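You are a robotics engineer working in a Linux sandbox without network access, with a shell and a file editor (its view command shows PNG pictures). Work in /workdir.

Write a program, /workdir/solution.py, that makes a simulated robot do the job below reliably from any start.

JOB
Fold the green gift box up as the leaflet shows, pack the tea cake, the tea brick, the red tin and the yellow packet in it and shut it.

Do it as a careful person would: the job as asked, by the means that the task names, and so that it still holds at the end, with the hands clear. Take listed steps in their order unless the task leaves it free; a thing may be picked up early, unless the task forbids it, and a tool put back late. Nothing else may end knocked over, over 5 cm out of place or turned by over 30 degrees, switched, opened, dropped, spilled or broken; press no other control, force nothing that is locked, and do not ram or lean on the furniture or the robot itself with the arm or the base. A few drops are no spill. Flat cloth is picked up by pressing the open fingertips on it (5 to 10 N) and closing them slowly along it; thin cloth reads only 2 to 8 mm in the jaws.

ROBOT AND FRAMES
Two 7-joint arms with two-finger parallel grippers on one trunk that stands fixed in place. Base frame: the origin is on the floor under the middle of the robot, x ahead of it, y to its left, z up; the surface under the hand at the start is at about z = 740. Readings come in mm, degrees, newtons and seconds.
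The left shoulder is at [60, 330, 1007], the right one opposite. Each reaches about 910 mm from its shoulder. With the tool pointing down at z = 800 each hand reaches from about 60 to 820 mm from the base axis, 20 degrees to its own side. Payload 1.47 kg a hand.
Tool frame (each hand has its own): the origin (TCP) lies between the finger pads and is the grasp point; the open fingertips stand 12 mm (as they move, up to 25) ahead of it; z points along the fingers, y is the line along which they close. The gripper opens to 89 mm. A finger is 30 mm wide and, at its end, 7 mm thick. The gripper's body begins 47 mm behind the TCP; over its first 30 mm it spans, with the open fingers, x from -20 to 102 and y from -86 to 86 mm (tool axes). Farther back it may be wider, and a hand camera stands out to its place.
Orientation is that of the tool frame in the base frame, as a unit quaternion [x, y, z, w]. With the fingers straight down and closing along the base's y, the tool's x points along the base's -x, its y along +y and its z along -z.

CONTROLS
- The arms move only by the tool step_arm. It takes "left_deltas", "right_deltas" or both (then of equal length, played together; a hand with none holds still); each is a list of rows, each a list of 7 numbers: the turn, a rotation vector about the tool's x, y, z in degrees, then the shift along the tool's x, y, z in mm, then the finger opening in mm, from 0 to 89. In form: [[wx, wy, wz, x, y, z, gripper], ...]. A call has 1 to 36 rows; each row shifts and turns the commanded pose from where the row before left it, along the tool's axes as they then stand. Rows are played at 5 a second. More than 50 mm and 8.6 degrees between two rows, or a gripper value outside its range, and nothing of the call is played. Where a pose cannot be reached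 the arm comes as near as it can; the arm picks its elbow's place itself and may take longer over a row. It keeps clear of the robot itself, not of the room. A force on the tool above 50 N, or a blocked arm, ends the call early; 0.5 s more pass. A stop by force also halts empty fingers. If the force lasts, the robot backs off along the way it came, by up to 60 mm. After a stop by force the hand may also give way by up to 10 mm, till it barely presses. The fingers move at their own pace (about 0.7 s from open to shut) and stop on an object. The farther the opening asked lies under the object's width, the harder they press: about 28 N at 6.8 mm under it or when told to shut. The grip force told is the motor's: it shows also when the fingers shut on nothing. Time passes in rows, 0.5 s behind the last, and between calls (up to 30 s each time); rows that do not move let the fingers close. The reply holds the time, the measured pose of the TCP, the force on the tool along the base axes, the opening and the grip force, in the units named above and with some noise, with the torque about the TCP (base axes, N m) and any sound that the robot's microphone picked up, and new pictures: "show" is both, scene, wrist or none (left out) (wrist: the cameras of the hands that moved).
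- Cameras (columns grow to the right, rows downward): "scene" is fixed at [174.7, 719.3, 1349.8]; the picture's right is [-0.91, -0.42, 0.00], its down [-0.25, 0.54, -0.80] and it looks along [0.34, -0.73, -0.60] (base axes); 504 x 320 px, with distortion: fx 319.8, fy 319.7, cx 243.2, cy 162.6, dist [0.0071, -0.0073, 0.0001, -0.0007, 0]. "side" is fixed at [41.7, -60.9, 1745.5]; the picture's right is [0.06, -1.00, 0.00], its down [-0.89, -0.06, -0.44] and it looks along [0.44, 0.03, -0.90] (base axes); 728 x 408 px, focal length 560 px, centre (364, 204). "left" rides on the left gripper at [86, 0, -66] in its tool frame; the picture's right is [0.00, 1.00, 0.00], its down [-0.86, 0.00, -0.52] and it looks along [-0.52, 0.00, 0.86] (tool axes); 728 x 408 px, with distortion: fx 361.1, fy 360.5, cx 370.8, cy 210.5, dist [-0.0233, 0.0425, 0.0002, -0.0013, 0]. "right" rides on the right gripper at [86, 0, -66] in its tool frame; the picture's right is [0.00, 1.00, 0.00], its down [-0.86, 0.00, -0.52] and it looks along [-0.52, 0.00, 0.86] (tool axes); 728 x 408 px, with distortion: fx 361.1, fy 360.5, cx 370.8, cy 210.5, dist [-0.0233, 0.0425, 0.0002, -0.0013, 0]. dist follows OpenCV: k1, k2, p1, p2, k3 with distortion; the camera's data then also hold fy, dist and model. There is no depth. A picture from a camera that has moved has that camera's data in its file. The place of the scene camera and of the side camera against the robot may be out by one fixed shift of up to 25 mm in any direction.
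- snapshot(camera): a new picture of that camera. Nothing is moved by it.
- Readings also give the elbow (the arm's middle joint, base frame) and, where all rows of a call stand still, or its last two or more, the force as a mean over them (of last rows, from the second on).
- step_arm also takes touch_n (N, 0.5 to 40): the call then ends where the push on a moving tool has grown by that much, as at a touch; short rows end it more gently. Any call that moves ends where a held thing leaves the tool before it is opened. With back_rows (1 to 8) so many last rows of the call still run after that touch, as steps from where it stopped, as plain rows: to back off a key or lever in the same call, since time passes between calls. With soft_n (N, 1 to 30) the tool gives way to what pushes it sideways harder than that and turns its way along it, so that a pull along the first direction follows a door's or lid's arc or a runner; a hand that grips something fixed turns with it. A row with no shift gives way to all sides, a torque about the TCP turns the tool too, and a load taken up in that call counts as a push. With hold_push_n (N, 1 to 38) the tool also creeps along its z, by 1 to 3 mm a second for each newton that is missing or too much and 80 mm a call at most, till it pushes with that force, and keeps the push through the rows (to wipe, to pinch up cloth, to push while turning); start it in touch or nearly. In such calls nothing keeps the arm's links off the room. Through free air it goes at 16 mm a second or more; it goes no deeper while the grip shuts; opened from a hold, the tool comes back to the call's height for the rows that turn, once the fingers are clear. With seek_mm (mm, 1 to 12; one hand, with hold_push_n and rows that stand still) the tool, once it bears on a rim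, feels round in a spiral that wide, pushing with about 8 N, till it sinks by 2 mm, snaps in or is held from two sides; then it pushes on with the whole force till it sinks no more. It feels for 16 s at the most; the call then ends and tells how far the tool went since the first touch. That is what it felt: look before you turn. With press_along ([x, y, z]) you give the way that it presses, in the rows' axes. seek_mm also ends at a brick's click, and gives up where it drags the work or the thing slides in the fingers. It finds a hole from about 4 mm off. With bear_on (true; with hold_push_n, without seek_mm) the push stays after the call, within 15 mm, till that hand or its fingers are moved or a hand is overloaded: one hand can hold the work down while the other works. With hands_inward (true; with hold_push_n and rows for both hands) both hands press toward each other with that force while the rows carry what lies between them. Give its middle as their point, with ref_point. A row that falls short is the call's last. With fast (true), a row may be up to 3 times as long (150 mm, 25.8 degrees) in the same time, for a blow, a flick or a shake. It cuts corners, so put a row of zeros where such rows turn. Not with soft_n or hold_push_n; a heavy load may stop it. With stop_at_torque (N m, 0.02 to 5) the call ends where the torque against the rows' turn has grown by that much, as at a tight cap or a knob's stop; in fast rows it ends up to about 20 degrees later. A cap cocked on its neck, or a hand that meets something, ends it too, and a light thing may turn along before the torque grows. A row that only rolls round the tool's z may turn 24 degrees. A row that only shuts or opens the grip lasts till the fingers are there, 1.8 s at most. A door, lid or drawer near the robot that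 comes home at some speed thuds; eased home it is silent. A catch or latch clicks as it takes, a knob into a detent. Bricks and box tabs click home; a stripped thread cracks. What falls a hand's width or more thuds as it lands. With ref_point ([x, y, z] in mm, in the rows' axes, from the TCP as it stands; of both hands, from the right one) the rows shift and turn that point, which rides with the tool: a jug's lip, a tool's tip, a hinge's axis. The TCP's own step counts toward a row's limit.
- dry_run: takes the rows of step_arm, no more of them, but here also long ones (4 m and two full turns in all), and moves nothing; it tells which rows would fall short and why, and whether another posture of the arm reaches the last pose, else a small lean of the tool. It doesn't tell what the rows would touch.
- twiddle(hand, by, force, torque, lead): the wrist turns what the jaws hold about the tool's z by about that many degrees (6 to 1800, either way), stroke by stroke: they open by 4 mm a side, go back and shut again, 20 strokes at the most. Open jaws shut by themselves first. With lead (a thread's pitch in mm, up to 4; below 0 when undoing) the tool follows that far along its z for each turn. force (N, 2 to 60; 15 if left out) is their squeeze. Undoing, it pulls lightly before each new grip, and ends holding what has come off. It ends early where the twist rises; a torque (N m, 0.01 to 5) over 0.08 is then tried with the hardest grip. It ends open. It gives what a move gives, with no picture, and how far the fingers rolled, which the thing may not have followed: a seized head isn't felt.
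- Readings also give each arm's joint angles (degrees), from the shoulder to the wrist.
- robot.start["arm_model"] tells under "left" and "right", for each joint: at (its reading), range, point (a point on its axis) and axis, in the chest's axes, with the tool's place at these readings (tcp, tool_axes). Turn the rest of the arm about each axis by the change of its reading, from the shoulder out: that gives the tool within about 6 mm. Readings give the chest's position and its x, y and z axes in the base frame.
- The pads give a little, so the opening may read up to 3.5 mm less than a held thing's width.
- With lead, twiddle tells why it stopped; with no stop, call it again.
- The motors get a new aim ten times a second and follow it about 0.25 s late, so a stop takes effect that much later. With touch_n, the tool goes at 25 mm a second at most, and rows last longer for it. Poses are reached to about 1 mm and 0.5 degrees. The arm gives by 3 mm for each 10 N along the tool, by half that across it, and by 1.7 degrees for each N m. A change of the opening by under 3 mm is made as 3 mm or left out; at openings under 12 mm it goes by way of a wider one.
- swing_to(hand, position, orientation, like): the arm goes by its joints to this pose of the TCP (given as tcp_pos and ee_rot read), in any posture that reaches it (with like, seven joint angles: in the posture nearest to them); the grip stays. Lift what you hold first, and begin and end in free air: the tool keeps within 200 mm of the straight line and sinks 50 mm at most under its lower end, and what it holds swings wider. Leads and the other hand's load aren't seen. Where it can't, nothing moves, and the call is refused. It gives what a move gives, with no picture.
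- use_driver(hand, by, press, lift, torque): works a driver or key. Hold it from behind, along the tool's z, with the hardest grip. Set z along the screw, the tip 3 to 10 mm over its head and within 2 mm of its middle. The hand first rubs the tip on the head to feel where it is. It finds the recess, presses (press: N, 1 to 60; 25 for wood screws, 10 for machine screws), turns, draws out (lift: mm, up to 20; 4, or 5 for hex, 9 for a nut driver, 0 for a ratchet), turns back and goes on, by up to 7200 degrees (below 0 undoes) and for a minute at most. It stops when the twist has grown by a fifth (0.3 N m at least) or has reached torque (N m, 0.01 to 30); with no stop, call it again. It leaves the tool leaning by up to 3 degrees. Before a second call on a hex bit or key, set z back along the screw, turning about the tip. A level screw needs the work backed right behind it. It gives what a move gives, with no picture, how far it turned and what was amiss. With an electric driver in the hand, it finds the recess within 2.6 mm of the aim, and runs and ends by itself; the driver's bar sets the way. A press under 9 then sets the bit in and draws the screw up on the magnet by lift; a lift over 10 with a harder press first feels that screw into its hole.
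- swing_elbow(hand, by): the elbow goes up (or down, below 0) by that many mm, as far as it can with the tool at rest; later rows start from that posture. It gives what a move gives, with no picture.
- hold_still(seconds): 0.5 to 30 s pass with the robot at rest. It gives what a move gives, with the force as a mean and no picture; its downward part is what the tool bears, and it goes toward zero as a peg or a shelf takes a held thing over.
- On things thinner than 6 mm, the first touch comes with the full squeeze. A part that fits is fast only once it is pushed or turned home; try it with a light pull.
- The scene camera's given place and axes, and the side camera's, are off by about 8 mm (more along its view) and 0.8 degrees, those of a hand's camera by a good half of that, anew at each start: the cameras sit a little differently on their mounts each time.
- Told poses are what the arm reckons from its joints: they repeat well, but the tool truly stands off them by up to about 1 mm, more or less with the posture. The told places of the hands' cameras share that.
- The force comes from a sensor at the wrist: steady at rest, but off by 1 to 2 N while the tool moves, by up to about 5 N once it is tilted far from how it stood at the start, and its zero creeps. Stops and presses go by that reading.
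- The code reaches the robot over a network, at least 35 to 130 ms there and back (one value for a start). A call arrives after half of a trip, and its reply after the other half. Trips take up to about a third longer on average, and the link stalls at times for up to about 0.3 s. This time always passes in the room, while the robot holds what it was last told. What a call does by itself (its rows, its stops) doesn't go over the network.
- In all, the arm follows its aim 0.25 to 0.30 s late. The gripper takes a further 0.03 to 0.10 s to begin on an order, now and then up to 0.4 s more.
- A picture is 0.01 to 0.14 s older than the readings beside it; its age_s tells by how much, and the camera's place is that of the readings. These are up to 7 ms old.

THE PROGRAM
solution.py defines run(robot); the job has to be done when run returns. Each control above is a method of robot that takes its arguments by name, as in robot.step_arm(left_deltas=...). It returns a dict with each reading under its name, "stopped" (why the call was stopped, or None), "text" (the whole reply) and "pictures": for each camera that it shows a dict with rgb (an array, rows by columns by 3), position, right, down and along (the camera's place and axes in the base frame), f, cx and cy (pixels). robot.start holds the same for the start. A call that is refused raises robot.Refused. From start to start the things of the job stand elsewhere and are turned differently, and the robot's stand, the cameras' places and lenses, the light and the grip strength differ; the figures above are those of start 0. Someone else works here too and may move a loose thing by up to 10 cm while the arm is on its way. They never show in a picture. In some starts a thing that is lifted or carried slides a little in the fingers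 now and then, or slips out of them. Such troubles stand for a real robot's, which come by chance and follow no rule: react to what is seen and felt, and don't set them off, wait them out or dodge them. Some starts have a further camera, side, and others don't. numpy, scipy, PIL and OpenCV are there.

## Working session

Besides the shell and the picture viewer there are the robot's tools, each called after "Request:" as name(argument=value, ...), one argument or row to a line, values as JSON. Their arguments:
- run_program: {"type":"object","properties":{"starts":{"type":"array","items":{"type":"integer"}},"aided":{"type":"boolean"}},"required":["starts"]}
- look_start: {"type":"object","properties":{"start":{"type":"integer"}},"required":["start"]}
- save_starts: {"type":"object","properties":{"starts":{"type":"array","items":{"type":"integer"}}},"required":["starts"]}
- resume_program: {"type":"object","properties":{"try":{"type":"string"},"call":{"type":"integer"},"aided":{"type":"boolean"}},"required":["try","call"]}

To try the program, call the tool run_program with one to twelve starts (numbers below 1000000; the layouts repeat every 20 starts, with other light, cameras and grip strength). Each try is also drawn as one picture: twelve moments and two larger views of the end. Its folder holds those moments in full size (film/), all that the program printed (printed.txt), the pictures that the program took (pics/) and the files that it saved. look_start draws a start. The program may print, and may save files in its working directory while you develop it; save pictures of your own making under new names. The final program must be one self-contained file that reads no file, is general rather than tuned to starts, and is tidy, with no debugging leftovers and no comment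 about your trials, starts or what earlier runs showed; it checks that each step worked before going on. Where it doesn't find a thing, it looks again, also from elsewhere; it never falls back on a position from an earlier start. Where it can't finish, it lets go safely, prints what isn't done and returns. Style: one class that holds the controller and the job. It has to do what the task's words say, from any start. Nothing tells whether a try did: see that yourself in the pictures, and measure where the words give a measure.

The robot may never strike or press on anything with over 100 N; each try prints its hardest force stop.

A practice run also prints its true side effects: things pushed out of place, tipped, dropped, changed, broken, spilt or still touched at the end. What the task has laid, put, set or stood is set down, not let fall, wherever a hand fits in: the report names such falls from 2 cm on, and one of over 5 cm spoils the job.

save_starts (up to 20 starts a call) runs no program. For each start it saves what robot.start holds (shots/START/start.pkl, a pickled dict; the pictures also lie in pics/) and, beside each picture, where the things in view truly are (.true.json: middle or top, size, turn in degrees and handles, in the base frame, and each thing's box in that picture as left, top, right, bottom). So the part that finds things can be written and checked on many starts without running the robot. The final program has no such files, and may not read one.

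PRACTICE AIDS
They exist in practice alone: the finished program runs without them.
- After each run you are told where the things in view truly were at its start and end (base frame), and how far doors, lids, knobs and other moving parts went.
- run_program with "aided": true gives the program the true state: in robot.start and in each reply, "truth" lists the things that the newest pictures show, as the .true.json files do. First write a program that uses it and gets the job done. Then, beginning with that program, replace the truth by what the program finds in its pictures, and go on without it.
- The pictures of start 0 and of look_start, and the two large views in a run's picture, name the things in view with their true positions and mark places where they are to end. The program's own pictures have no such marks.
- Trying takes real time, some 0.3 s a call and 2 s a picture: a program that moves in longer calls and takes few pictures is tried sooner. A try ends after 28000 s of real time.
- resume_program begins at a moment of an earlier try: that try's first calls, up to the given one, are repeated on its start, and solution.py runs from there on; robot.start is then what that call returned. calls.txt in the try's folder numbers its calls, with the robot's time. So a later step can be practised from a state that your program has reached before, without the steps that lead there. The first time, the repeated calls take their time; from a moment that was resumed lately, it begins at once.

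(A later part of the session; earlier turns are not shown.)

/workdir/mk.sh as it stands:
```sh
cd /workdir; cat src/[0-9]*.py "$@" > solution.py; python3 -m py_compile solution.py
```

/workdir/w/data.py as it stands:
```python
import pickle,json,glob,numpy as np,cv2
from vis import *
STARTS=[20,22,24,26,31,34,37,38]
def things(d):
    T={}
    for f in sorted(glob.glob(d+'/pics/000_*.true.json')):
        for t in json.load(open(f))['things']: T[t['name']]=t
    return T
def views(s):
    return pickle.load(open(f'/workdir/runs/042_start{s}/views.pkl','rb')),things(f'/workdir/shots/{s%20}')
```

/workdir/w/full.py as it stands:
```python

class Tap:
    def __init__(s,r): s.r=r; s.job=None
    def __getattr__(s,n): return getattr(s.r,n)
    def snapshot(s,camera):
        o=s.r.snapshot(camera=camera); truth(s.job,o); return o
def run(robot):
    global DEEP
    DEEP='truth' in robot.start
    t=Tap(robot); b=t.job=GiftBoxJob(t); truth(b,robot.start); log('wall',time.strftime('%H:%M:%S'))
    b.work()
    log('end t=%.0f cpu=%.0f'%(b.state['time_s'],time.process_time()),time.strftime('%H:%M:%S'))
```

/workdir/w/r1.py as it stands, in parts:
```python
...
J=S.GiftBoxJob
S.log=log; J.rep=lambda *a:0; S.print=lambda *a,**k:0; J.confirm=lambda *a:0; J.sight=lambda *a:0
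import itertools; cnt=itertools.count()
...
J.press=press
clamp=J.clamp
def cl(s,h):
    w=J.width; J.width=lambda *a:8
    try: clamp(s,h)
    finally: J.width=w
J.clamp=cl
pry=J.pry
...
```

Request:
run_program(
  starts=[62,42],
  aided=true,
)

```text
start 62: the program crashed; ended at 211 s after 90 calls; force stops 0; side effects: gift box is still touched; picture: runs/070_start62/film.png
truly, at the start (base frame, mm): green gift box middle [430.0, -12.0, 741.0], turned -21.0 degrees; tea cake middle [576.0, 400.0, 750.0], turned 164.0 degrees; green gift box inside top [430.0, -11.0, 743.0], turned -21.0 degrees; tea brick middle [398.0, -319.0, 749.0], turned 10.0 degrees; red tin middle [366.0, 346.0, 750.0], turned -71.0 degrees; yellow packet middle [565.0, -194.0, 750.0], turned 84.0 degrees; green gift box lid flap middle [536.0, 269.0, 741.0], turned to 0.0 degrees (shut 90.0, open 0.0); green gift box lid middle [502.0, 180.0, 741.0], turned to 0.0 degrees (shut 90.0, open 0.0); green gift box front wall middle [393.0, -111.0, 741.0], turned to -0.0 degrees (shut 90.0, open 0.0); green gift box right front ear middle [495.0, -151.0, 741.0], turned to -0.0 degrees (shut 90.0, open 0.0); green gift box wall top middle [383.0, -136.0, 741.0], turned to -0.0 degrees (shut 90.0, open 0.0); green gift box left lid wing middle [409.0, 218.0, 741.0], turned to 0.0 degrees (shut 90.0, open 0.0); green gift box inner wall middle [374.0, -161.0, 741.0], turned to 0.0 degrees (shut 90.0, open 0.0); green gift box right lid wing middle [597.0, 148.0, 741.0], turned to 0.0 degrees (shut 90.0, open 0.0); green gift box right side middle [533.0, -51.0, 741.0], turned to 0.0 degrees (shut 90.0, open 0.0); green gift box left front ear middle [289.0, -74.0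, 741.0], turned to -0.0 degrees (shut 90.0, open 0.0)
truly, at the end (base frame, mm): green gift box middle [430.0, -12.0, 741.0], turned -21.0 degrees; tea cake middle [576.0, 400.0, 750.0], turned 164.0 degrees; green gift box inside top [430.0, -11.0, 743.0], turned -21.0 degrees; tea brick middle [398.0, -319.0, 749.0], turned 10.0 degrees; yellow packet middle [565.0, -194.0, 750.0], turned 84.0 degrees; green gift box back wall middle [467.0, 86.0, 741.0], turned to 0.2 degrees (shut 90.0, open 0.0); green gift box right side middle [533.0, -52.0, 742.0], turned to 0.1 degrees (shut 90.0, open 0.0); green gift box right front ear middle [494.0, -152.0, 742.0], turned to -0.0 degrees (shut 90.0, open 0.0); green gift box left back ear middle [364.0, 125.0, 742.0], turned to 0.4 degrees (shut 90.0, open 0.0); green gift box left side middle [327.0, 27.0, 742.0], turned to 0.2 degrees (shut 90.0, open 0.0); green gift box right back ear middle [570.0, 46.0, 742.0], turned to 0.4 degrees (shut 90.0, open 0.0); green gift box inner wall middle [396.0, -101.0, 804.0], turned to 21.0 degrees (shut 90.0, open 0.0); green gift box front wall middle [396.0, -102.0, 760.0], turned to 52.5 degrees (shut 90.0, open 0.0); green gift box wall top middle [391.0, -115.0, 782.0], turned to 51.2 degrees (shut 90.0, open 0.0); green gift box lid middle [503.0, 179.0, 742.0], turned to -0.2 degrees (shut 90.0, open 0.0); green gift box left lid wing middle [410.0, 218.0, 742.0], turned to -0.0 degrees (shut 90.0, open 0.0)
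truly, parts that move: green gift box lid flap turns from 90 (shut) to 0 (open) degrees: 0 at the start, 0 to 0 on the way, 0 at the end; green gift box lid turns from 90 (shut) to 0 (open) degrees: 0 at the start, -0.2 to 0 on the way, -0.2 at the end; green gift box front wall turns from 90 (shut) to 0 (open) degrees: -0 at the start, -0.2 to 101.4 on the way, 52.5 at the end; green gift box right front ear turns from 90 (shut) to 0 (open) degrees: -0 at the start, -0 to -0 on the way, -0 at the end; green gift box wall top turns from 90 (shut) to 0 (open) degrees: -0 at the start, -0.3 to 101.1 on the way, 51.2 at the end; green gift box left lid wing turns from 90 (shut) to 0 (open) degrees: 0 at the start, 0 to 0 on the way, -0 at the end; green gift box inner wall turns from 90 (shut) to 0 (open) degrees: 0 at the start, 0 to 47.1 on the way, 21 at the end; green gift box right lid wing turns from 90 (shut) to 0 (open) degrees: 0 at the start, 0 to 0 on the way, -0 at the end
-160.1   27.1] F[-0.2  0.2  0.1] g56.4 front=1 top=0 inner=21 box 430 -12 741 -21 0
  e r [   0.3 -111.7   65.6] F[-1.3 -2.5  0.1] g40.9 front=33 top=11 inner=40 box 430 -12 741 -21 0
  e r [   0.4 -129.6   64. ] F[-0.8 -2.7  1.7] g2.9 front=33 top=10 inner=40 box 430 -12 741 -21 0
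  e r [  0.4 -90.8  86.5] F[-2.1 -3.6  3.3] g3.2 front=80 top=-0 inner=13 box 430 -12 741 -21 0
  e r [  0.9 -82.8  86.2] F[ 0.4 -1.   0.2] g15.2 front=74 top=4 inner=26 box 430 -12 741 -21 0
  e r [  0.1 -84.1  49.3] F[-1.  -2.3  0.4] g14.1 front=82 top=2 inner=22 box 430 -12 741 -21 0
  e r [  0.1 -90.   49.4] F[-1.7 -1.3  1. ] g3.2 front=82 top=2 inner=8 box 430 -13 741 -21 0
  behind r [  -0.2 -152.6   57. ] F[-0.2 -0.2  0.3] g25.3 front=38 top=39 inner=16 box 430 -13 741 -21 0
  up r [  1.  -69.8  51.7] F[-0.  -1.1  1.8] g31.9 front=88 top=55 inner=26 box 430 -13 741 -21 0
  roll r [  1.3 -64.8  15.7] F[-0.9 -0.2 10. ] g31.5 front=101 top=101 inner=37 box 430 -13 741 -21 0
  look mis 0.002 vs truth 0.1 1.8 0.1 vs last 0.6 1.1 -0.1 front=49/52 top=42/51 inner=74/21
  tea cake 0.77 [2. 6.] 
  red tin 0.83 [0. 6.] 
pair 22 ('left', 22, 18, 42, 0, 1, 0)
  hover mis 0.002 vs truth 1.2 4.6 0.0 vs last 1.1 2.8 -0.1
  press l [-3.  43.6  8.1] F[-0.9  8.  35.9] g31.9 box 430 -12 741 -21 0
  hover mis 0.039 vs truth -2.9 -8.6 0.0 vs last -3.1 -10.4 -0.1
  shift 11.2
Traceback (most recent call last):
  File "solution.py", line 1647, in run
    b.exp_entry()
    ~~~~~~~~~~~^^
  File "solution.py", line 1624, in exp_entry
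    hand = self.hold_floor(square + pinch + crease + behind + push + roll, -9 * Y - 36 * Z)
  File "solution.py", line 1261, in hold_floor
    return self.hold_down([(np.array([0, 45, CARD]), Y, [(None, way)])], force, 30)[0]
           ~~~~~~~~~~~~~~^^^^^^^^^^^^^^^^^^^^^^^^^^^^^^^^^^^^^^^^^^^^^^^^^^^^^^^^^^
  File "solution.py", line 955, in hold_down
    return self.take_places(holder, worker, down, force), label
           ~~~~~~~~~~~~~~~~^^^^^^^^^^^^^^^^^^^^^^^^^^^^^
  File "solution.py", line 962, in take_places
    self.confirm(self.travel(worker, alone=False))
    ~~~~~~~~~~~~^^^^^^^^^^^^^^^^^^^^^^^^^^^^^^^^^^
  File "solution.py", line 896, in confirm
    raise Failure("the box seems to have moved")
<run_path>.Failure: the box seems to have moved

start 42: the program crashed; ended at 205 s after 90 calls; force stops 0; side effects: gift box is still touched; picture: runs/070_start42/film.png
truly, at the start (base frame, mm): green gift box middle [430.0, -12.0, 741.0], turned -21.0 degrees; tea cake middle [576.0, 400.0, 750.0], turned 164.0 degrees; green gift box inside top [430.0, -11.0, 743.0], turned -21.0 degrees; tea brick middle [398.0, -319.0, 749.0], turned 10.0 degrees; red tin middle [366.0, 346.0, 750.0], turned -71.0 degrees; yellow packet middle [565.0, -194.0, 750.0], turned 84.0 degrees; green gift box front wall middle [393.0, -111.0, 741.0], turned to -0.0 degrees (shut 90.0, open 0.0); green gift box right front ear middle [495.0, -151.0, 741.0], turned to -0.0 degrees (shut 90.0, open 0.0); green gift box wall top middle [383.0, -136.0, 741.0], turned to -0.0 degrees (shut 90.0, open 0.0); green gift box inner wall middle [374.0, -161.0, 741.0], turned to 0.0 degrees (shut 90.0, open 0.0); green gift box right side middle [533.0, -51.0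, 741.0], turned to 0.0 degrees (shut 90.0, open 0.0); green gift box left front ear middle [289.0, -74.0, 741.0], turned to -0.0 degrees (shut 90.0, open 0.0); green gift box left side middle [327.0, 27.0, 741.0], turned to 0.0 degrees (shut 90.0, open 0.0); green gift box left lid wing middle [409.0, 218.0, 741.0], turned to 0.0 degrees (shut 90.0, open 0.0); green gift box back wall middle [467.0, 86.0, 741.0], turned to -0.0 degrees (shut 90.0, open 0.0); green gift box right back ear middle [569.0, 47.0, 741.0], turned to 0.0 degrees (shut 90.0, open 0.0)
truly, at the end (base frame, mm): green gift box middle [429.0, -12.0, 741.0], turned -21.0 degrees; tea cake middle [576.0, 400.0, 750.0], turned 164.0 degrees; green gift box inside top [430.0, -10.0, 743.0], turned -21.0 degrees; red tin middle [366.0, 346.0, 750.0], turned -71.0 degrees; yellow packet middle [565.0, -194.0, 750.0], turned 84.0 degrees; green gift box back wall middle [467.0, 87.0, 741.0], turned to 0.2 degrees (shut 90.0, open 0.0); green gift box right side middle [532.0, -51.0, 742.0], turned to 0.1 degrees (shut 90.0, open 0.0); green gift box right front ear middle [494.0, -151.0, 742.0], turned to -0.0 degrees (shut 90.0, open 0.0); green gift box left back ear middle [364.0, 125.0, 742.0], turned to 0.3 degrees (shut 90.0, open 0.0); green gift box left side middle [326.0, 28.0, 742.0], turned to 0.1 degrees (shut 90.0, open 0.0); green gift box right back ear middle [569.0, 47.0, 742.0], turned to 0.3 degrees (shut 90.0, open 0.0); green gift box inner wall middle [394.0, -103.0, 802.0], turned to 21.6 degrees (shut 90.0, open 0.0); green gift box front wall middle [395.0, -103.0, 759.0], turned to 48.6 degrees (shut 90.0, open 0.0); green gift box wall top middle [389.0, -116.0, 780.0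], turned to 55.4 degrees (shut 90.0, open 0.0); green gift box lid middle [502.0, 180.0, 742.0], turned to -0.2 degrees (shut 90.0, open 0.0); green gift box left lid wing middle [410.0, 219.0, 742.0], turned to -0.0 degrees (shut 90.0, open 0.0)
truly, parts that move: green gift box front wall turns from 90 (shut) to 0 (open) degrees: -0 at the start, -0.2 to 89.3 on the way, 48.6 at the end; green gift box right front ear turns from 90 (shut) to 0 (open) degrees: -0 at the start, -0 to -0 on the way, -0 at the end; green gift box wall top turns from 90 (shut) to 0 (open) degrees: -0 at the start, -0.1 to 109.9 on the way, 55.4 at the end; green gift box inner wall turns from 90 (shut) to 0 (open) degrees: 0 at the start, 0 to 47.6 on the way, 21.6 at the end; green gift box right side turns from 90 (shut) to 0 (open) degrees: 0 at the start, 0 to 0.1 on the way, 0.1 at the end; green gift box left front ear turns from 90 (shut) to 0 (open) degrees: -0 at the start, -0 to -0 on the way, 0 at the end; green gift box left side turns from 90 (shut) to 0 (open) degrees: 0 at the start, 0 to 0.1 on the way, 0.1 at the end; green gift box left lid wing turns from 90 (shut) to 0 (open) degrees: 0 at the start, 0 to 0 on the way, -0 at the end
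  laden [  0.8 -15.2  15.2] [0.4 0.3 0.2]
  pried r [   0.2 -158.8   26.3] F[0.4 0.3 0.2] g55.7 front=1 top=1 inner=22 box 430 -12 741 -21 0
  e r [   0.3 -111.9   65.1] F[ 0.4 -2.2 -0.3] g40.0 front=33 top=10 inner=40 box 430 -12 741 -21 0
  e r [   0.6 -129.6   63.3] F[0.2 0.2 0.2] g3.2 front=33 top=10 inner=40 box 430 -12 741 -21 0
  e r [  0.7 -91.7  85.8] F[ 1.9 -3.6  1.5] g3.2 front=78 top=-0 inner=14 box 430 -12 741 -21 0
  e r [  0.2 -84.   85.3] F[ 0.6 -1.5  0.5] g15.4 front=72 top=4 inner=27 box 430 -12 741 -21 0
  e r [  0.5 -85.   48.4] F[ 0.3 -2.2  0.4] g15.4 front=79 top=2 inner=22 box 430 -12 741 -21 0
  e r [  0.4 -90.3  48.7] F[ 0.8 -1.5  1.1] g3.5 front=80 top=2 inner=9 box 430 -12 741 -21 0
  behind r [   0.3 -153.3   55.7] F[0.5 0.2 0. ] g25.3 front=37 top=39 inner=17 box 430 -12 741 -21 0
  up r [  0.6 -71.3  50.5] F[ 1.  -1.5  1.9] g32.0 front=86 top=58 inner=28 box 430 -12 741 -21 0
  roll r [  1.1 -67.8  11. ] F[ 0.7 -0.3  2.9] g31.4 front=89 top=110 inner=38 box 430 -12 741 -21 0
  look mis 0.002 vs truth 0.6 0.6 0.1 vs last -0.5 0.8 -0.3 front=47/49 top=38/55 inner=70/22
pair 15 ('left', 22, 12, 42, 0, 1, 0)
  hover mis 0.002 vs truth 0.8 4.4 0.2 vs last 0.3 3.7 0.1
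  press l [-1.9 44.3  8.4] F[-2.   8.2 37.9] g33.3 box 429 -12 741 -21 0
  hover mis 0.023 vs truth -0.5 -7.8 -0.1 vs last -1.1 -8.4 -0.3
  shift 9.1
Traceback (most recent call last):
  File "solution.py", line 1647, in run
    b.exp_entry()
    ~~~~~~~~~~~^^
  File "solution.py", line 1624, in exp_entry
    hand = self.hold_floor(square + pinch + crease + behind + push + roll, -9 * Y - 36 * Z)
  File "solution.py", line 1261, in hold_floor
    return self.hold_down([(np.array([0, 45, CARD]), Y, [(None, way)])], force, 30)[0]
           ~~~~~~~~~~~~~~^^^^^^^^^^^^^^^^^^^^^^^^^^^^^^^^^^^^^^^^^^^^^^^^^^^^^^^^^^
  File "solution.py", line 955, in hold_down
    return self.take_places(holder, worker, down, force), label
           ~~~~~~~~~~~~~~~~^^^^^^^^^^^^^^^^^^^^^^^^^^^^^
  File "solution.py", line 962, in take_places
    self.confirm(self.travel(worker, alone=False))
    ~~~~~~~~~~~~^^^^^^^^^^^^^^^^^^^^^^^^^^^^^^^^^^
  File "solution.py", line 896, in confirm
    raise Failure("the box seems to have moved")
<run_path>.Failure: the box seems to have moved
```

```bash
cd /workdir; grep -h "edge\|preload" runs/070_*/printed.txt | cut -c1-100; rm src/95_exp.py; python3 - <<'EOF'
s=open('/workdir/w/r1.py').read()
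s=s.replace("J.confirm=lambda *a:0;","J.confirm=lambda *a:0; J.look=lambda *a:0; J.feel_edge=lambda s,h,f,g:f;")
s=s.replace("""clamp=J.clamp
def cl(s,h):
    w=J.width; J.width=lambda *a:8
    try: clamp(s,h)
    finally: J.width=w
J.clamp=cl""","""def widthed(f,val):
    def g(s,*a):
        w=J.width; J.width=lambda *a:val
        try: return f(s,*a)
        finally: J.width=w
    return g
J.clamp=widthed(J.clamp,8); J.roll_front=widthed(J.roll_front,3)""")
open('/workdir/w/r1.py','w').write(s)
EOF
sh mk.sh w/full.py; cp solution.py bak/full_1130.py; nproc; cd w; (for i in 0 5 10 15; do python3 r1.py $i $((i+1)) $((i+2)) $((i+3)) $((i+4)) > r1_$i.txt 2>&1 & done; wait); cat r1_0.txt r1_5.txt r1_10.txt r1_15.txt
```

```text
  edge r [   0.4 -151.9    3. ] F[ 1.2 -6.1  4.6] g57.6 box 430 -12 741 -21 0
  preload r [   0.3 -150.9    2.6] F[  4.3 -13.1   0.9] g58.9 box 430 -12 741 -21 0
  preload r [   0.1 -150.7    2.6] F[  3.5 -14.3   0.4] g58.9 box 430 -12 741 -21 0
  preload r [  -0.  -150.6    2.6] F[  3.3 -14.1   0.5] g58.9 box 430 -12 741 -21 0
  edge r [  -0.  -152.4    2.9] F[ 0.7 -6.5  2.5] g57.6 box 430 -13 741 -21 0
  preload r [  -0.  -151.2    3.1] F[  3.1 -14.    0.3] g58.7 box 430 -13 741 -21 0
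  preload r [  -0.3 -151.1    3.3] F[  3.2 -14.7   0.3] g59.3 box 430 -13 741 -21 0
2
0 room (-15,0,-15) 64s/731
1 room (-15,30,0) 60s/737
2 room (0,0,0) 66s/709
3 room (0,0,0) 67s/699
4 room (-120,0,0) cket>110 | wings 12(22,22,31;100) 85s/767
5 room (-60,0,0) 82s/737
6 room (75,-60,-5) 54s/726
7 room (0,0,0) 66s/703
8 room (-60,0,0) cket>71 | be !1 | wings 11(22,22,48;110) 77s/753
9 room (0,0,0) 69s/705
10 room (0,0,0) 83s/702
11 room (-120,0,0) 56s/748
12 room (-45,0,0) cket>50 | wings 12(22,22,31;100) 84s/752
13 room (0,0,0) | fe 14(22,10,73;010) 69s/696
14 room (15,0,20) rick>50 60s/749
15 room (-45,0,0) | pack p5 86s/746
16 room (-60,-30,0) rick>50 | wings 11(22,22,31;100) 50s/764
17 room (30,0,0) rick>45 | sides 10(16,24,13;010) 85s/749
18 room (0,0,0) cket>90 80s/732
19 room (-15,0,5) 59s/736
```

Request:
run_program(
  starts=[52,53,54,55,56,57,58,59,60,61,63,64],
  aided=true,
)

```text
start 52: the program ran to its end; ended at 1918 s after 748 calls; force stops 0; side effects: none; picture: runs/071_start52/film.png
truly, at the start (base frame, mm): green gift box middle [528.0, -16.0, 741.0], turned -163.0 degrees; tea cake middle [430.0, 251.0, 750.0], turned 19.0 degrees; green gift box inside top [528.0, -17.0, 743.0], turned -163.0 degrees; tea brick middle [418.0, -522.0, 749.0], turned -88.0 degrees; red tin middle [541.0, 360.0, 750.0], turned -34.0 degrees; yellow packet middle [409.0, -325.0, 750.0], turned -169.0 degrees; green gift box right lid wing middle [492.0, -244.0, 741.0], turned to 0.0 degrees (shut 90.0, open 0.0); green gift box right back ear middle [453.0, -148.0, 741.0], turned to 0.0 degrees (shut 90.0, open 0.0); green gift box lid middle [587.0, -212.0, 741.0], turned to 0.0 degrees (shut 90.0, open 0.0); green gift box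 back wall middle [558.0, -116.0, 741.0], turned to -0.0 degrees (shut 90.0, open 0.0); green gift box lid flap middle [615.0, -304.0, 741.0], turned to 0.0 degrees (shut 90.0, open 0.0); green gift box inner wall middle [482.0, 136.0, 741.0], turned to 0.0 degrees (shut 90.0, open 0.0); green gift box wall top middle [490.0, 111.0, 741.0], turned to -0.0 degrees (shut 90.0, open 0.0); green gift box right side middle [422.0, -48.0, 741.0], turned to 0.0 degrees (shut 90.0, open 0.0); green gift box front wall middle [497.0, 85.0, 741.0], turned to -0.0 degrees (shut 90.0, open 0.0); green gift box right front ear middle [391.0, 55.0, 741.0], turned to -0.0 degrees (shut 90.0, open 0.0)
truly, at the end (base frame, mm): green gift box middle [513.0, -12.0, 741.0], turned -151.0 degrees; tea cake middle [530.0, 35.0, 753.0], turned 3.0 degrees; green gift box inside top [514.0, -13.0, 743.0], turned -151.0 degrees; tea brick middle [467.0, -1.0, 752.0], turned 119.0 degrees; red tin middle [565.0, -25.0, 753.0], turned -5.0 degrees; yellow packet middle [501.0, -63.0, 753.0], turned 29.0 degrees; green gift box right lid wing middle [506.0, -174.0, 851.0], turned to 83.6 degrees (shut 90.0, open 0.0); green gift box lid flap middle [596.0, -164.0, 917.0], turned to 87.3 degrees (shut 90.0, open 0.0); green gift box lid middle [587.0, -146.0, 840.0], turned to 19.3 degrees (shut 90.0, open 0.0); green gift box right back ear middle [497.0, -108.0, 765.0], turned to 92.7 degrees (shut 90.0, open 0.0); green gift box wall top middle [475.0, 57.0, 789.0], turned to 87.0 degrees (shut 90.0, open 0.0); green gift box left lid wing middle [655.0, -93.0, 851.0], turned to 77.1 degrees (shut 90.0, open 0.0); green gift box back wall middle [561.0, -99.0, 757.0], turned to 41.8 degrees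 (shut 90.0, open 0.0); green gift box front wall middle [474.0, 60.0, 765.0], turned to 89.4 degrees (shut 90.0, open 0.0); green gift box right side middle [437.0, -53.0, 765.0], turned to 89.1 degrees (shut 90.0, open 0.0); green gift box inner wall middle [477.0, 54.0, 766.0], turned to 92.1 degrees (shut 90.0, open 0.0)
truly, parts that move: green gift box right lid wing turns from 90 (shut) to 0 (open) degrees: 0 at the start, 0 to 141.5 on the way, 83.6 at the end; green gift box right back ear turns from 90 (shut) to 0 (open) degrees: 0 at the start, -62 to 157.9 on the way, 92.7 at the end; green gift box lid turns from 90 (shut) to 0 (open) degrees: 0 at the start, -0.8 to 42 on the way, 19.3 at the end; green gift box back wall turns from 90 (shut) to 0 (open) degrees: -0 at the start, -0.6 to 90.7 on the way, 41.8 at the end; green gift box lid flap turns from 90 (shut) to 0 (open) degrees: 0 at the start, 0 to 147.7 on the way, 87.3 at the end; green gift box inner wall turns from 90 (shut) to 0 (open) degrees: 0 at the start, 0 to 108.3 on the way, 92.1 at the end; green gift box wall top turns from 90 (shut) to 0 (open) degrees: -0 at the start, -0 to 97.1 on the way, 87 at the end; green gift box right side turns from 90 (shut) to 0 (open) degrees: 0 at the start, 0 to 155.6 on the way, 89.1 at the end
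=80/84 lw=82/78
== shut the lid t=1589 cpu=387
pair 21 ('left', 23, 19, 31, 0, 0, 2)
  hover mis 0.005 vs truth 2.0 1.7 0.3 vs last -0.3 -0.2 0.1
  press l [ -0.1 -85.7  46.8] F[-0.3  0.3 16.2] g36.7 box 507 -14 741 -156 0
  hover mis 0.006 vs truth 2.6 0.4 1.1 vs last 0.3 -1.5 0.8
  spread r [-58.2  55.5  35.8] F[-0.4 -0.2  0.2] g0.0 ls=89 box 510 -14 741 -154 0
searches 4
  look mis 0.022 vs truth 1.8 0.6 0.4 vs last 2.6 -1.3 2.1 front=90/89 top=29/87 inner=95/92 back=45/41 lid=13/18 tuck=90/87 rs=85/89 ls=92/89 rfe=85/90 lfe=100/90 rbe=99/93 lbe=91/92 rw=81/84 lw=51/78
pair 17 ('left', 14, 24, 23, 0, 0, 0)
  hover mis 0.004 vs truth 0.3 0.5 0.2 vs last -1.6 -0.1 -0.2
  press l [  0.6 -86.2  46.7] F[-0.1 -0.3 16.2] g36.3 box 510 -14 741 -154 0
  hover mis 0.128 vs truth 1.9 1.0 0.7 vs last 0.0 0.4 0.3
  caught r [ -1.   16.8 126. ] F[1.  1.2 3.3] g35.9 back=91 lid=42 tuck=87 rw=84 lw=78 box 510 -13 741 -153 0
Trouble while trying to shut the lid: the lid's wings catch on the sides.
searches 4
  look mis 0.015 vs truth 2.3 1.5 -0.5 vs last 0.5 2.0 0.1 front=91/89 top=30/87 inner=97/92 back=40/91 lid=20/19 tuck=86/87 rs=86/89 ls=93/89 rfe=88/90 lfe=101/90 rbe=95/93 lbe=91/92 rw=80/84 lw=80/78
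== shut the lid t=1734 cpu=477
pair 21 ('left', 24, 19, 31, 0, 0, 2)
  hover mis 0.005 vs truth 2.0 1.9 -0.1 vs last -0.3 0.4 0.4
  press l [  1.9 -87.3  45.1] F[ 0.8  0.3 18.1] g37.4 box 510 -14 741 -153 0
  hover mis 0.004 vs truth 2.7 -1.0 -0.2 vs last 0.4 -2.5 0.3
  spread r [-58.8  54.6  35.7] F[-0.   0.1  0.2] g0.0 ls=89 box 513 -13 741 -152 0
searches 4
  look mis 0.022 vs truth 2.3 1.4 0.4 vs last 3.0 -0.2 1.9 front=91/89 top=30/87 inner=97/92 back=40/42 lid=20/19 tuck=87/87 rs=86/89 ls=93/89 rfe=88/90 lfe=101/90 rbe=98/93 lbe=90/92 rw=83/84 lw=76/78
pair 17 ('left', 14, 24, 23, 0, 0, 0)
  hover mis 0.005 vs truth 0.9 1.0 0.3 vs last -1.4 -0.4 -0.1
  press l [  1.7 -86.5  46.6] F[ 1.5 -0.5 19.6] g36.7 box 513 -13 741 -152 0
  hover mis 0.110 vs truth 2.3 2.5 0.3 vs last -0.0 1.1 -0.1
  caught r [ -0.6  16.7 125.4] F[1.4 2.1 2.7] g35.5 back=91 lid=42 tuck=87 rw=84 lw=77 box 513 -12 741 -151 0
Trouble while trying to shut the lid: the lid's wings catch on the sides.
searches 4
  look mis 0.031 vs truth 2.3 2.3 -0.5 vs last -0.0 1.9 0.1 front=91/89 top=30/87 inner=97/92 back=42/91 lid=19/19 tuck=86/87 rs=86/89 ls=93/89 rfe=88/90 lfe=101/90 rbe=96/93 lbe=92/92 rw=80/84 lw=79/77
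Giving up: could not shut the lid. Not done: shut the lid.
end t=1918 cpu=567 12:13:56

start 53: the program ran to its end; ended at 1140 s after 491 calls; force stops 0; side effects: none; picture: runs/071_start53/film.png
truly, at the start (base frame, mm): green gift box middle [368.0, 62.0, 741.0], turned 179.0 degrees; tea cake middle [443.0, 412.0, 750.0], turned 136.0 degrees; green gift box inside top [368.0, 60.0, 743.0], turned 179.0 degrees; tea brick middle [440.0, -320.0, 749.0], turned -169.0 degrees; red tin middle [332.0, 422.0, 750.0], turned -157.0 degrees; yellow packet middle [286.0, -346.0, 750.0], turned 86.0 degrees; green gift box left lid wing middle [463.0, -149.0, 741.0], turned to 0.0 degrees (shut 90.0, open 0.0); green gift box lid middle [363.0, -143.0, 741.0], turned to 0.0 degrees (shut 90.0, open 0.0); green gift box left back ear middle [475.0, -45.0, 741.0], turned to 0.0 degrees (shut 90.0, open 0.0); green gift box back wall middle [365.0, -43.0, 741.0], turned to -0.0 degrees (shut 90.0, open 0.0); green gift box lid flap middle [361.0, -239.0, 741.0], turned to 0.0 degrees (shut 90.0, open 0.0); green gift box inner wall middle [372.0, 221.0, 741.0], turned to 0.0 degrees (shut 90.0, open 0.0); green gift box right lid wing middle [263.0, -144.0, 741.0], turned to 0.0 degrees (shut 90.0, open 0.0); green gift box left front ear middle [481.0, 167.0, 741.0], turned to -0.0 degrees (shut 90.0, open 0.0); green gift box wall top middle [371.0, 194.0, 741.0], turned to -0.0 degrees (shut 90.0, open 0.0); green gift box left side middle [478.0, 59.0, 741.0], turned to 0.0 degrees (shut 90.0, open 0.0)
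truly, at the end (base frame, mm): green gift box middle [363.0, 65.0, 741.0], turned -179.0 degrees; tea cake middle [403.0, 97.0, 753.0], turned -45.0 degrees; green gift box inside top [363.0, 63.0, 743.0], turned -179.0 degrees; tea brick middle [367.0, -257.0, 749.0], turned -176.0 degrees; red tin middle [332.0, 422.0, 750.0], turned -157.0 degrees; yellow packet middle [286.0, -346.0, 750.0], turned 86.0 degrees; green gift box lid flap middle [366.0, -224.0, 759.0], turned to 68.0 degrees (shut 90.0, open 0.0); green gift box wall top middle [362.0, 144.0, 789.0], turned to 88.2 degrees (shut 90.0, open 0.0); green gift box front wall middle [362.0, 147.0, 765.0], turned to 89.4 degrees (shut 90.0, open 0.0); green gift box left lid wing middle [449.0, -142.0, 760.0], turned to 84.9 degrees (shut 90.0, open 0.0); green gift box inner wall middle [362.0, 140.0, 766.0], turned to 90.9 degrees (shut 90.0, open 0.0); green gift box lid middle [365.0, -140.0, 742.0], turned to -0.1 degrees (shut 90.0, open 0.0); green gift box right lid wing middle [281.0, -144.0, 759.0], turned to 83.1 degrees (shut 90.0, open 0.0); green gift box left side middle [450.0, 66.0, 765.0], turned to 89.4 degrees (shut 90.0, open 0.0); gift box leaflet middle [669.0, 104.0, 873.0], turned -95.0 degrees; green gift box right side middle [277.0, 64.0, 765.0], turned to 89.9 degrees (shut 90.0, open 0.0)
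truly, parts that move: green gift box left lid wing turns from 90 (shut) to 0 (open) degrees: 0 at the start, 0 to 143.4 on the way, 84.9 at the end; green gift box lid turns from 90 (shut) to 0 (open) degrees: 0 at the start, -0.2 to 0.6 on the way, -0.1 at the end; green gift box left back ear turns from 90 (shut) to 0 (open) degrees: 0 at the start, -38 to 157.4 on the way, 91.8 at the end; green gift box back wall turns from 90 (shut) to 0 (open) degrees: -0 at the start, -0.8 to 0.3 on the way, 0.1 at the end; green gift box lid flap turns from 90 (shut) to 0 (open) degrees: 0 at the start, 0 to 143 on the way, 68 at the end; green gift box inner wall turns from 90 (shut) to 0 (open) degrees: 0 at the start, 0 to 107.1 on the way, 90.9 at the end; green gift box right lid wing turns from 90 (shut) to 0 (open) degrees: 0 at the start, 0 to 140.6 on the way, 83.1 at the end; green gift box left front ear turns from 90 (shut) to 0 (open) degrees: -0 at the start, -38 to 150.4 on the way, 89.6 at the end
  3.8] F[-0.1  0.4  0.4] g54.9 box 370 64 741 179 0
  look mis 0.004 vs truth 1.1 1.7 0.1 vs last 0.2 0.0 -0.1 front=90/89 top=87/88 inner=93/91 tuck=83/85 rs=90/90 ls=90/89 rfe=90/90 lfe=90/90 rbe=93/93 lbe=91/92 rw=86/83 lw=85/85
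== pack the tea brick t=748 cpu=118
  grip r [-76.3 386.4   2.5] F[ 0.4 -0.1  0.2] g36.7 box 370 64 741 179 0
Trouble while trying to pack the tea brick: the tea brick is not between the fingers.
  look mis 0.004 vs truth 1.4 1.7 0.1 vs last 0.3 0.0 -0.1 front=90/89 top=87/88 inner=93/91 tuck=83/85 rs=90/90 ls=90/89 rfe=90/90 lfe=90/90 rbe=93/93 lbe=92/92 rw=86/83 lw=85/85
== pack the tea brick t=784 cpu=128
  tea brick 0.30 [-41.   7.] 88
  tea brick 0.29 [-43.   5.] 88
Trouble while trying to pack the tea brick: the tea brick is never where it was seen.
  look mis 0.004 vs truth 1.5 1.8 0.1 vs last 0.0 0.1 0.0 front=90/89 top=87/88 inner=93/91 tuck=83/85 rs=90/90 ls=90/89 rfe=90/90 lfe=90/90 rbe=93/93 lbe=91/92 rw=86/83 lw=85/85
== pack the tea brick t=836 cpu=142
  tea brick 0.29 [-43.   6.] 88
  tea brick 0.30 [-1. 29.] 0
Trouble while trying to pack the tea brick: the tea brick is never where it was seen.
  look mis 0.005 vs truth 1.2 2.1 0.1 vs last -0.3 0.3 0.1 front=90/89 top=87/88 inner=93/91 tuck=82/85 rs=90/90 ls=90/89 rfe=90/90 lfe=90/90 rbe=93/93 lbe=91/92 rw=86/83 lw=85/85
== pack the tea brick t=885 cpu=161
Trouble while trying to pack the tea brick: the fingers met something at the tea brick.
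  look mis 0.004 vs truth 1.5 1.9 -0.6 vs last -6.7 0.8 1.3 front=90/89 top=87/88 inner=93/91 tuck=70/68 rs=90/90 ls=90/89 rfe=90/90 lfe=90/90 rbe=93/93 lbe=91/92 rw=86/83 lw=85/85
== pack the tea brick t=919 cpu=170
Trouble while trying to pack the tea brick: the tea brick is never where it was seen.
  look mis 0.004 vs truth 1.4 2.1 -0.5 vs last -0.2 0.1 0.1 front=90/89 top=87/88 inner=93/91 tuck=65/68 rs=90/90 ls=90/89 rfe=90/90 lfe=90/90 rbe=92/93 lbe=91/92 rw=85/83 lw=85/85
== pack the tea brick t=1041 cpu=212
  tea brick 0.29 [-40.  -5.] 88
  tea brick 0.30 [-40.  -5.] 88
Trouble while trying to pack the tea brick: the tea brick is never where it was seen.
  look mis 0.004 vs truth 1.3 2.2 -0.5 vs last -0.1 0.1 0.0 front=90/89 top=87/88 inner=93/91 tuck=66/68 rs=90/90 ls=90/89 rfe=90/90 lfe=90/90 rbe=92/93 lbe=91/92 rw=86/83 lw=85/85
Giving up: could not pack the tea brick. Not done: pack the tea brick; pack the red tin; pack the yellow packet; pack the tea cake; lift the lid; shut the lid.
end t=1140 cpu=246 12:00:14

start 54: the program ran to its end; ended at 1302 s after 563 calls; force stops 0; side effects: none; picture: runs/071_start54/film.png
truly, at the start (base frame, mm): green gift box middle [482.0, 17.0, 741.0], turned 142.0 degrees; tea cake middle [356.0, 396.0, 750.0], turned -111.0 degrees; green gift box inside top [481.0, 16.0, 743.0], turned 142.0 degrees; tea brick middle [452.0, -323.0, 749.0], turned -79.0 degrees; red tin middle [562.0, 306.0, 750.0], turned 97.0 degrees; yellow packet middle [649.0, -262.0, 750.0], turned 157.0 degrees; green gift box right front ear middle [461.0, 170.0, 741.0], turned to -0.0 degrees (shut 90.0, open 0.0); green gift box left lid wing middle [433.0, -209.0, 741.0], turned to 0.0 degrees (shut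 90.0, open 0.0); green gift box lid middle [356.0, -145.0, 741.0], turned to 0.0 degrees (shut 90.0, open 0.0); green gift box left back ear middle [504.0, -133.0, 741.0], turned to 0.0 degrees (shut 90.0, open 0.0); green gift box back wall middle [417.0, -66.0, 741.0], turned to -0.0 degrees (shut 90.0, open 0.0); green gift box inner wall middle [580.0, 142.0, 741.0], turned to 0.0 degrees (shut 90.0, open 0.0); green gift box wall top middle [563.0, 122.0, 741.0], turned to -0.0 degrees (shut 90.0, open 0.0); green gift box right side middle [395.0, 85.0, 741.0], turned to 0.0 degrees (shut 90.0, open 0.0); green gift box lid flap middle [297.0, -220.0, 741.0], turned to 0.0 degrees (shut 90.0, open 0.0); green gift box front wall middle [547.0, 100.0, 741.0], turned to -0.0 degrees (shut 90.0, open 0.0)
truly, at the end (base frame, mm): green gift box middle [484.0, 45.0, 741.0], turned 161.0 degrees; green gift box inside top [483.0, 43.0, 743.0], turned 161.0 degrees; green gift box wall top middle [509.0, 119.0, 789.0], turned to 90.2 degrees (shut 90.0, open 0.0); green gift box front wall middle [510.0, 122.0, 765.0], turned to 89.4 degrees (shut 90.0, open 0.0); green gift box lid flap middle [507.0, 113.0, 768.0], turned to 90.6 degrees (shut 90.0, open 0.0); green gift box right lid wing middle [405.0, 70.0, 770.0], turned to 87.6 degrees (shut 90.0, open 0.0); green gift box right side middle [402.0, 72.0, 765.0], turned to 89.3 degrees (shut 90.0, open 0.0); green gift box lid middle [482.0, 41.0, 788.0], turned to 89.8 degrees (shut 90.0, open 0.0); green gift box back wall middle [458.0, -32.0, 765.0], turned to 90.8 degrees (shut 90.0, open 0.0)
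truly, parts that move: green gift box right front ear turns from 90 (shut) to 0 (open) degrees: -0 at the start, -62.3 to 152.3 on the way, 89.6 at the end; green gift box left lid wing turns from 90 (shut) to 0 (open) degrees: 0 at the start, 0 to 140.8 on the way, 87.6 at the end; green gift box lid turns from 90 (shut) to 0 (open) degrees: 0 at the start, -0.8 to 89.8 on the way, 89.8 at the end; green gift box left back ear turns from 90 (shut) to 0 (open) degrees: 0 at the start, -48 to 169.1 on the way, 99.8 at the end; green gift box back wall turns from 90 (shut) to 0 (open) degrees: -0 at the start, -0.2 to 90.9 on the way, 90.8 at the end; green gift box inner wall turns from 90 (shut) to 0 (open) degrees: 0 at the start, 0 to 109.4 on the way, 89 at the end; green gift box wall top turns from 90 (shut) to 0 (open) degrees: -0 at the start, -0 to 97.7 on the way, 90.2 at the end; green gift box right side turns from 90 (shut) to 0 (open) degrees: 0 at the start, 0 to 155.7 on the way, 89.3 at the end
 47 741 160 0
  down r [37.3 38.9  4.8] F[-0.1  0.4  0.3] g49.9 box 481 47 741 160 0
  look mis 0.006 vs truth 1.7 1.0 0.2 vs last 0.1 -0.4 0.1 front=90/89 top=87/86 inner=93/94 tuck=86/86 rs=90/90 ls=90/89 rfe=90/90 lfe=90/90 rbe=104/102 lbe=101/100 rw=84/85 lw=84/83
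== lift the lid t=1111 cpu=176
pair 28 ('left', 22, 22, 107, 0, 0, 1)
  hover mis 0.001 vs truth 1.4 1.4 -0.3 vs last -0.4 0.4 -0.5
  press l [  1.6 -85.1  46.9] F[ 0.2 -0.3 19. ] g37.1 box 481 47 741 160 0
  hover mis 0.008 vs truth -0.5 0.0 -0.0 vs last -2.2 -1.0 -0.2
  pinch r [-82.2 213.2  19.5] F[ 1.1 -1.2  0.5] g2.7 l [  1.3 -85.   46.7] F[ 1.  -0.5 19.3] g36.7 lid=-0 tuck=86 box 482 46 741 160 0
  lift r [-84.8 133.6 124.8] F[-0.6  4.4 -0.5] g2.7 l [  0.9 -86.2  46.2] F[ 0.3 -1.5 18. ] g36.7 lid=5 tuck=86 box 483 45 744 161 2
  look mis 0.005 vs truth 2.3 1.9 0.1 vs last 1.5 -1.1 0.9 front=90/89 top=87/86 inner=93/94 back=16/0 lid=4/-1 tuck=84/86 rs=90/90 ls=90/89 rfe=90/90 lfe=90/90 rbe=105/102 lbe=100/100 rw=83/85 lw=82/83
== shut the lid t=1165 cpu=187
pair 28 ('left', 23, 24, 63, 0, 0, 0)
  hover mis 0.001 vs truth 2.1 2.3 -0.4 vs last -0.1 0.4 -0.5
  press l [  1.2 -84.4  47.4] F[ 1.1  0.4 16.7] g36.7 box 482 45 741 161 0
  hover mis 0.010 vs truth 4.4 1.1 -0.2 vs last 2.1 -0.8 -0.3
  spread r [-58.2  35.6  35.3] F[-0.  -0.2  0.2] g0.0 rs=89 ls=89 box 484 45 741 161 0
  look mis 0.005 vs truth 1.5 1.7 0.7 vs last 1.3 -0.2 0.6 front=90/89 top=87/86 inner=93/94 back=13/20 lid=7/-1 tuck=83/86 rs=90/89 ls=90/89 rfe=90/90 lfe=90/90 rbe=105/102 lbe=101/100 rw=83/85 lw=80/83
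pair 22 ('left', 23, 19, 23, 0, 0, 0)
  hover mis 0.001 vs truth 1.3 1.6 0.3 vs last -0.2 -0.1 -0.4
  press l [  1.1 -84.4  46.8] F[ 1.6 -0.8 21. ] g37.1 box 484 45 741 161 0
  hover mis 0.025 vs truth 2.3 1.1 0.2 vs last 0.7 -0.6 -0.5
  push r [  0.2 -10.1  95.2] F[0.2 0.9 0.8] g36.3 back=91 lid=64 tuck=86 box 484 45 741 161 0
  tuck r [ -0.3 -18.8  72.9] F[0.3 4.1 3. ] g35.9 l [  1.1 -85.8  48.6] F[ 3.7 -3.8 25.5] g36.7 lid=79 tuck=97 box 484 45 741 161 0
  press r [ -0.  -21.9  56.4] F[-0.2 -0.5  1.6] g36.3 lid=89 tuck=91 box 484 45 741 162 0
  free r [ -0.5 -22.   95.5] F[ 0.1 -0.2 -0.3] g36.3 lid=90 tuck=91 rw=88 lw=88 ls=89 box 484 45 741 161 0
  look mis 0.008 vs truth 1.9 0.4 0.4 vs last 0.4 -1.3 -0.3 front=90/89 top=87/90 inner=93/89 back=91/91 lid=102/90 tuck=88/91 rs=90/89 ls=90/89 rfe=90/90 lfe=90/90 rbe=104/102 lbe=101/100 rw=87/88 lw=88/88
The box is folded, packed and shut.
end t=1302 cpu=204 12:02:12

start 55: the program ran to its end; ended at 1012 s after 378 calls; force stops 0; side effects: none; picture: runs/071_start55/film.png
truly, at the start (base frame, mm): green gift box middle [567.0, 26.0, 741.0], turned -174.0 degrees; tea cake middle [688.0, 367.0, 750.0], turned -108.0 degrees; green gift box inside top [568.0, 24.0, 743.0], turned -174.0 degrees; tea brick middle [621.0, -398.0, 749.0], turned -105.0 degrees; red tin middle [474.0, 346.0, 750.0], turned 81.0 degrees; yellow packet middle [835.0, -308.0, 750.0], turned -82.0 degrees; green gift box right front ear middle [446.0, 121.0, 741.0], turned to -0.0 degrees (shut 90.0, open 0.0); green gift box right lid wing middle [491.0, -192.0, 741.0], turned to 0.0 degrees (shut 90.0, open 0.0); green gift box inner wall middle [550.0, 184.0, 741.0], turned to 0.0 degrees (shut 90.0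, open 0.0); green gift box wall top middle [553.0, 157.0, 741.0], turned to -0.0 degrees (shut 90.0, open 0.0); green gift box front wall middle [556.0, 131.0, 741.0], turned to -0.0 degrees (shut 90.0, open 0.0); green gift box right back ear middle [470.0, -90.0, 741.0], turned to 0.0 degrees (shut 90.0, open 0.0); green gift box right side middle [458.0, 14.0, 741.0], turned to 0.0 degrees (shut 90.0, open 0.0); green gift box lid middle [590.0, -178.0, 741.0], turned to 0.0 degrees (shut 90.0, open 0.0); green gift box back wall middle [579.0, -79.0, 741.0], turned to -0.0 degrees (shut 90.0, open 0.0); green gift box lid flap middle [600.0, -273.0, 741.0], turned to 0.0 degrees (shut 90.0, open 0.0)
truly, at the end (base frame, mm): green gift box middle [533.0, 21.0, 741.0], turned -173.0 degrees; tea cake middle [688.0, 367.0, 750.0], turned -108.0 degrees; green gift box inside top [534.0, 19.0, 743.0], turned -173.0 degrees; tea brick middle [621.0, -398.0, 749.0], turned -105.0 degrees; red tin middle [474.0, 346.0, 750.0], turned 81.0 degrees; yellow packet middle [835.0, -308.0, 750.0], turned -82.0 degrees; green gift box lid flap middle [568.0, -278.0, 742.0], turned to 0.3 degrees (shut 90.0, open 0.0); green gift box right lid wing middle [458.0, -198.0, 742.0], turned to 0.3 degrees (shut 90.0, open 0.0); green gift box inner wall middle [521.0, 131.0, 806.0], turned to 0.9 degrees (shut 90.0, open 0.0); green gift box wall top middle [520.0, 133.0, 780.0], turned to 47.5 degrees (shut 90.0, open 0.0); green gift box lid middle [557.0, -183.0, 742.0], turned to -0.1 degrees (shut 90.0, open 0.0); green gift box front wall middle [522.0, 118.0, 759.0], turned to 47.2 degrees (shut 90.0, open 0.0); green gift box right front ear middle [467.0, 92.0, 765.0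], turned to 89.6 degrees (shut 90.0, open 0.0); green gift box left front ear middle [581.0, 106.0, 765.0], turned to 87.5 degrees (shut 90.0, open 0.0); green gift box left lid wing middle [657.0, -175.0, 742.0], turned to 0.1 degrees (shut 90.0, open 0.0); green gift box right back ear middle [482.0, -62.0, 765.0], turned to 94.9 degrees (shut 90.0, open 0.0)
truly, parts that move: green gift box right front ear turns from 90 (shut) to 0 (open) degrees: -0 at the start, -48.8 to 153 on the way, 89.6 at the end; green gift box right lid wing turns from 90 (shut) to 0 (open) degrees: 0 at the start, 0 to 0.5 on the way, 0.3 at the end; green gift box inner wall turns from 90 (shut) to 0 (open) degrees: 0 at the start, 0 to 47.6 on the way, 0.9 at the end; green gift box wall top turns from 90 (shut) to 0 (open) degrees: -0 at the start, -0 to 88.6 on the way, 47.5 at the end; green gift box front wall turns from 90 (shut) to 0 (open) degrees: -0 at the start, -0.2 to 89.6 on the way, 47.2 at the end; green gift box right back ear turns from 90 (shut) to 0 (open) degrees: 0 at the start, -48.8 to 161.4 on the way, 94.9 at the end; green gift box right side turns from 90 (shut) to 0 (open) degrees: 0 at the start, 0 to 151.8 on the way, 89.8 at the end; green gift box lid turns from 90 (shut) to 0 (open) degrees: 0 at the start, -0.3 to 0.4 on the way, -0.1 at the end
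 box 535 19 741 -173 0
  hover mis 0.011 vs truth 1.4 0.4 -0.6 vs last 3.4 1.0 0.4
  square l [ -0.3 -90.8 127.8] F[ 0.3 -0.5 -0.3] g75.2 front=47 top=39 inner=8 rs=89 ls=91 rfe=90 lfe=88 box 535 20 741 -173 0
  pinch l [ -0.5 -91.5  50.8] F[ 3.3 -5.6  6.3] g15.0 front=34 top=83 inner=22 rs=89 ls=91 rfe=90 lfe=88 box 535 19 741 -173 0
Trouble while trying to lock the front wall: the front wall is not between the fingers.
  look mis 0.011 vs truth -1.7 -0.1 -0.9 vs last -0.6 0.6 0.1 front=54/47 top=38/42 inner=11/7 rs=90/89 ls=90/90 rfe=87/90 lfe=89/88 rbe=94/95 lbe=90/90
  tea cake 0.71 [-6. -3.] 
== lock the front wall t=820 cpu=179
pair -1 ('right', 17, -2, 42, 0, 1, 0)
  hover mis 0.022 vs truth -2.6 -5.3 -0.2 vs last -0.9 -5.2 0.7
  shift 5.2
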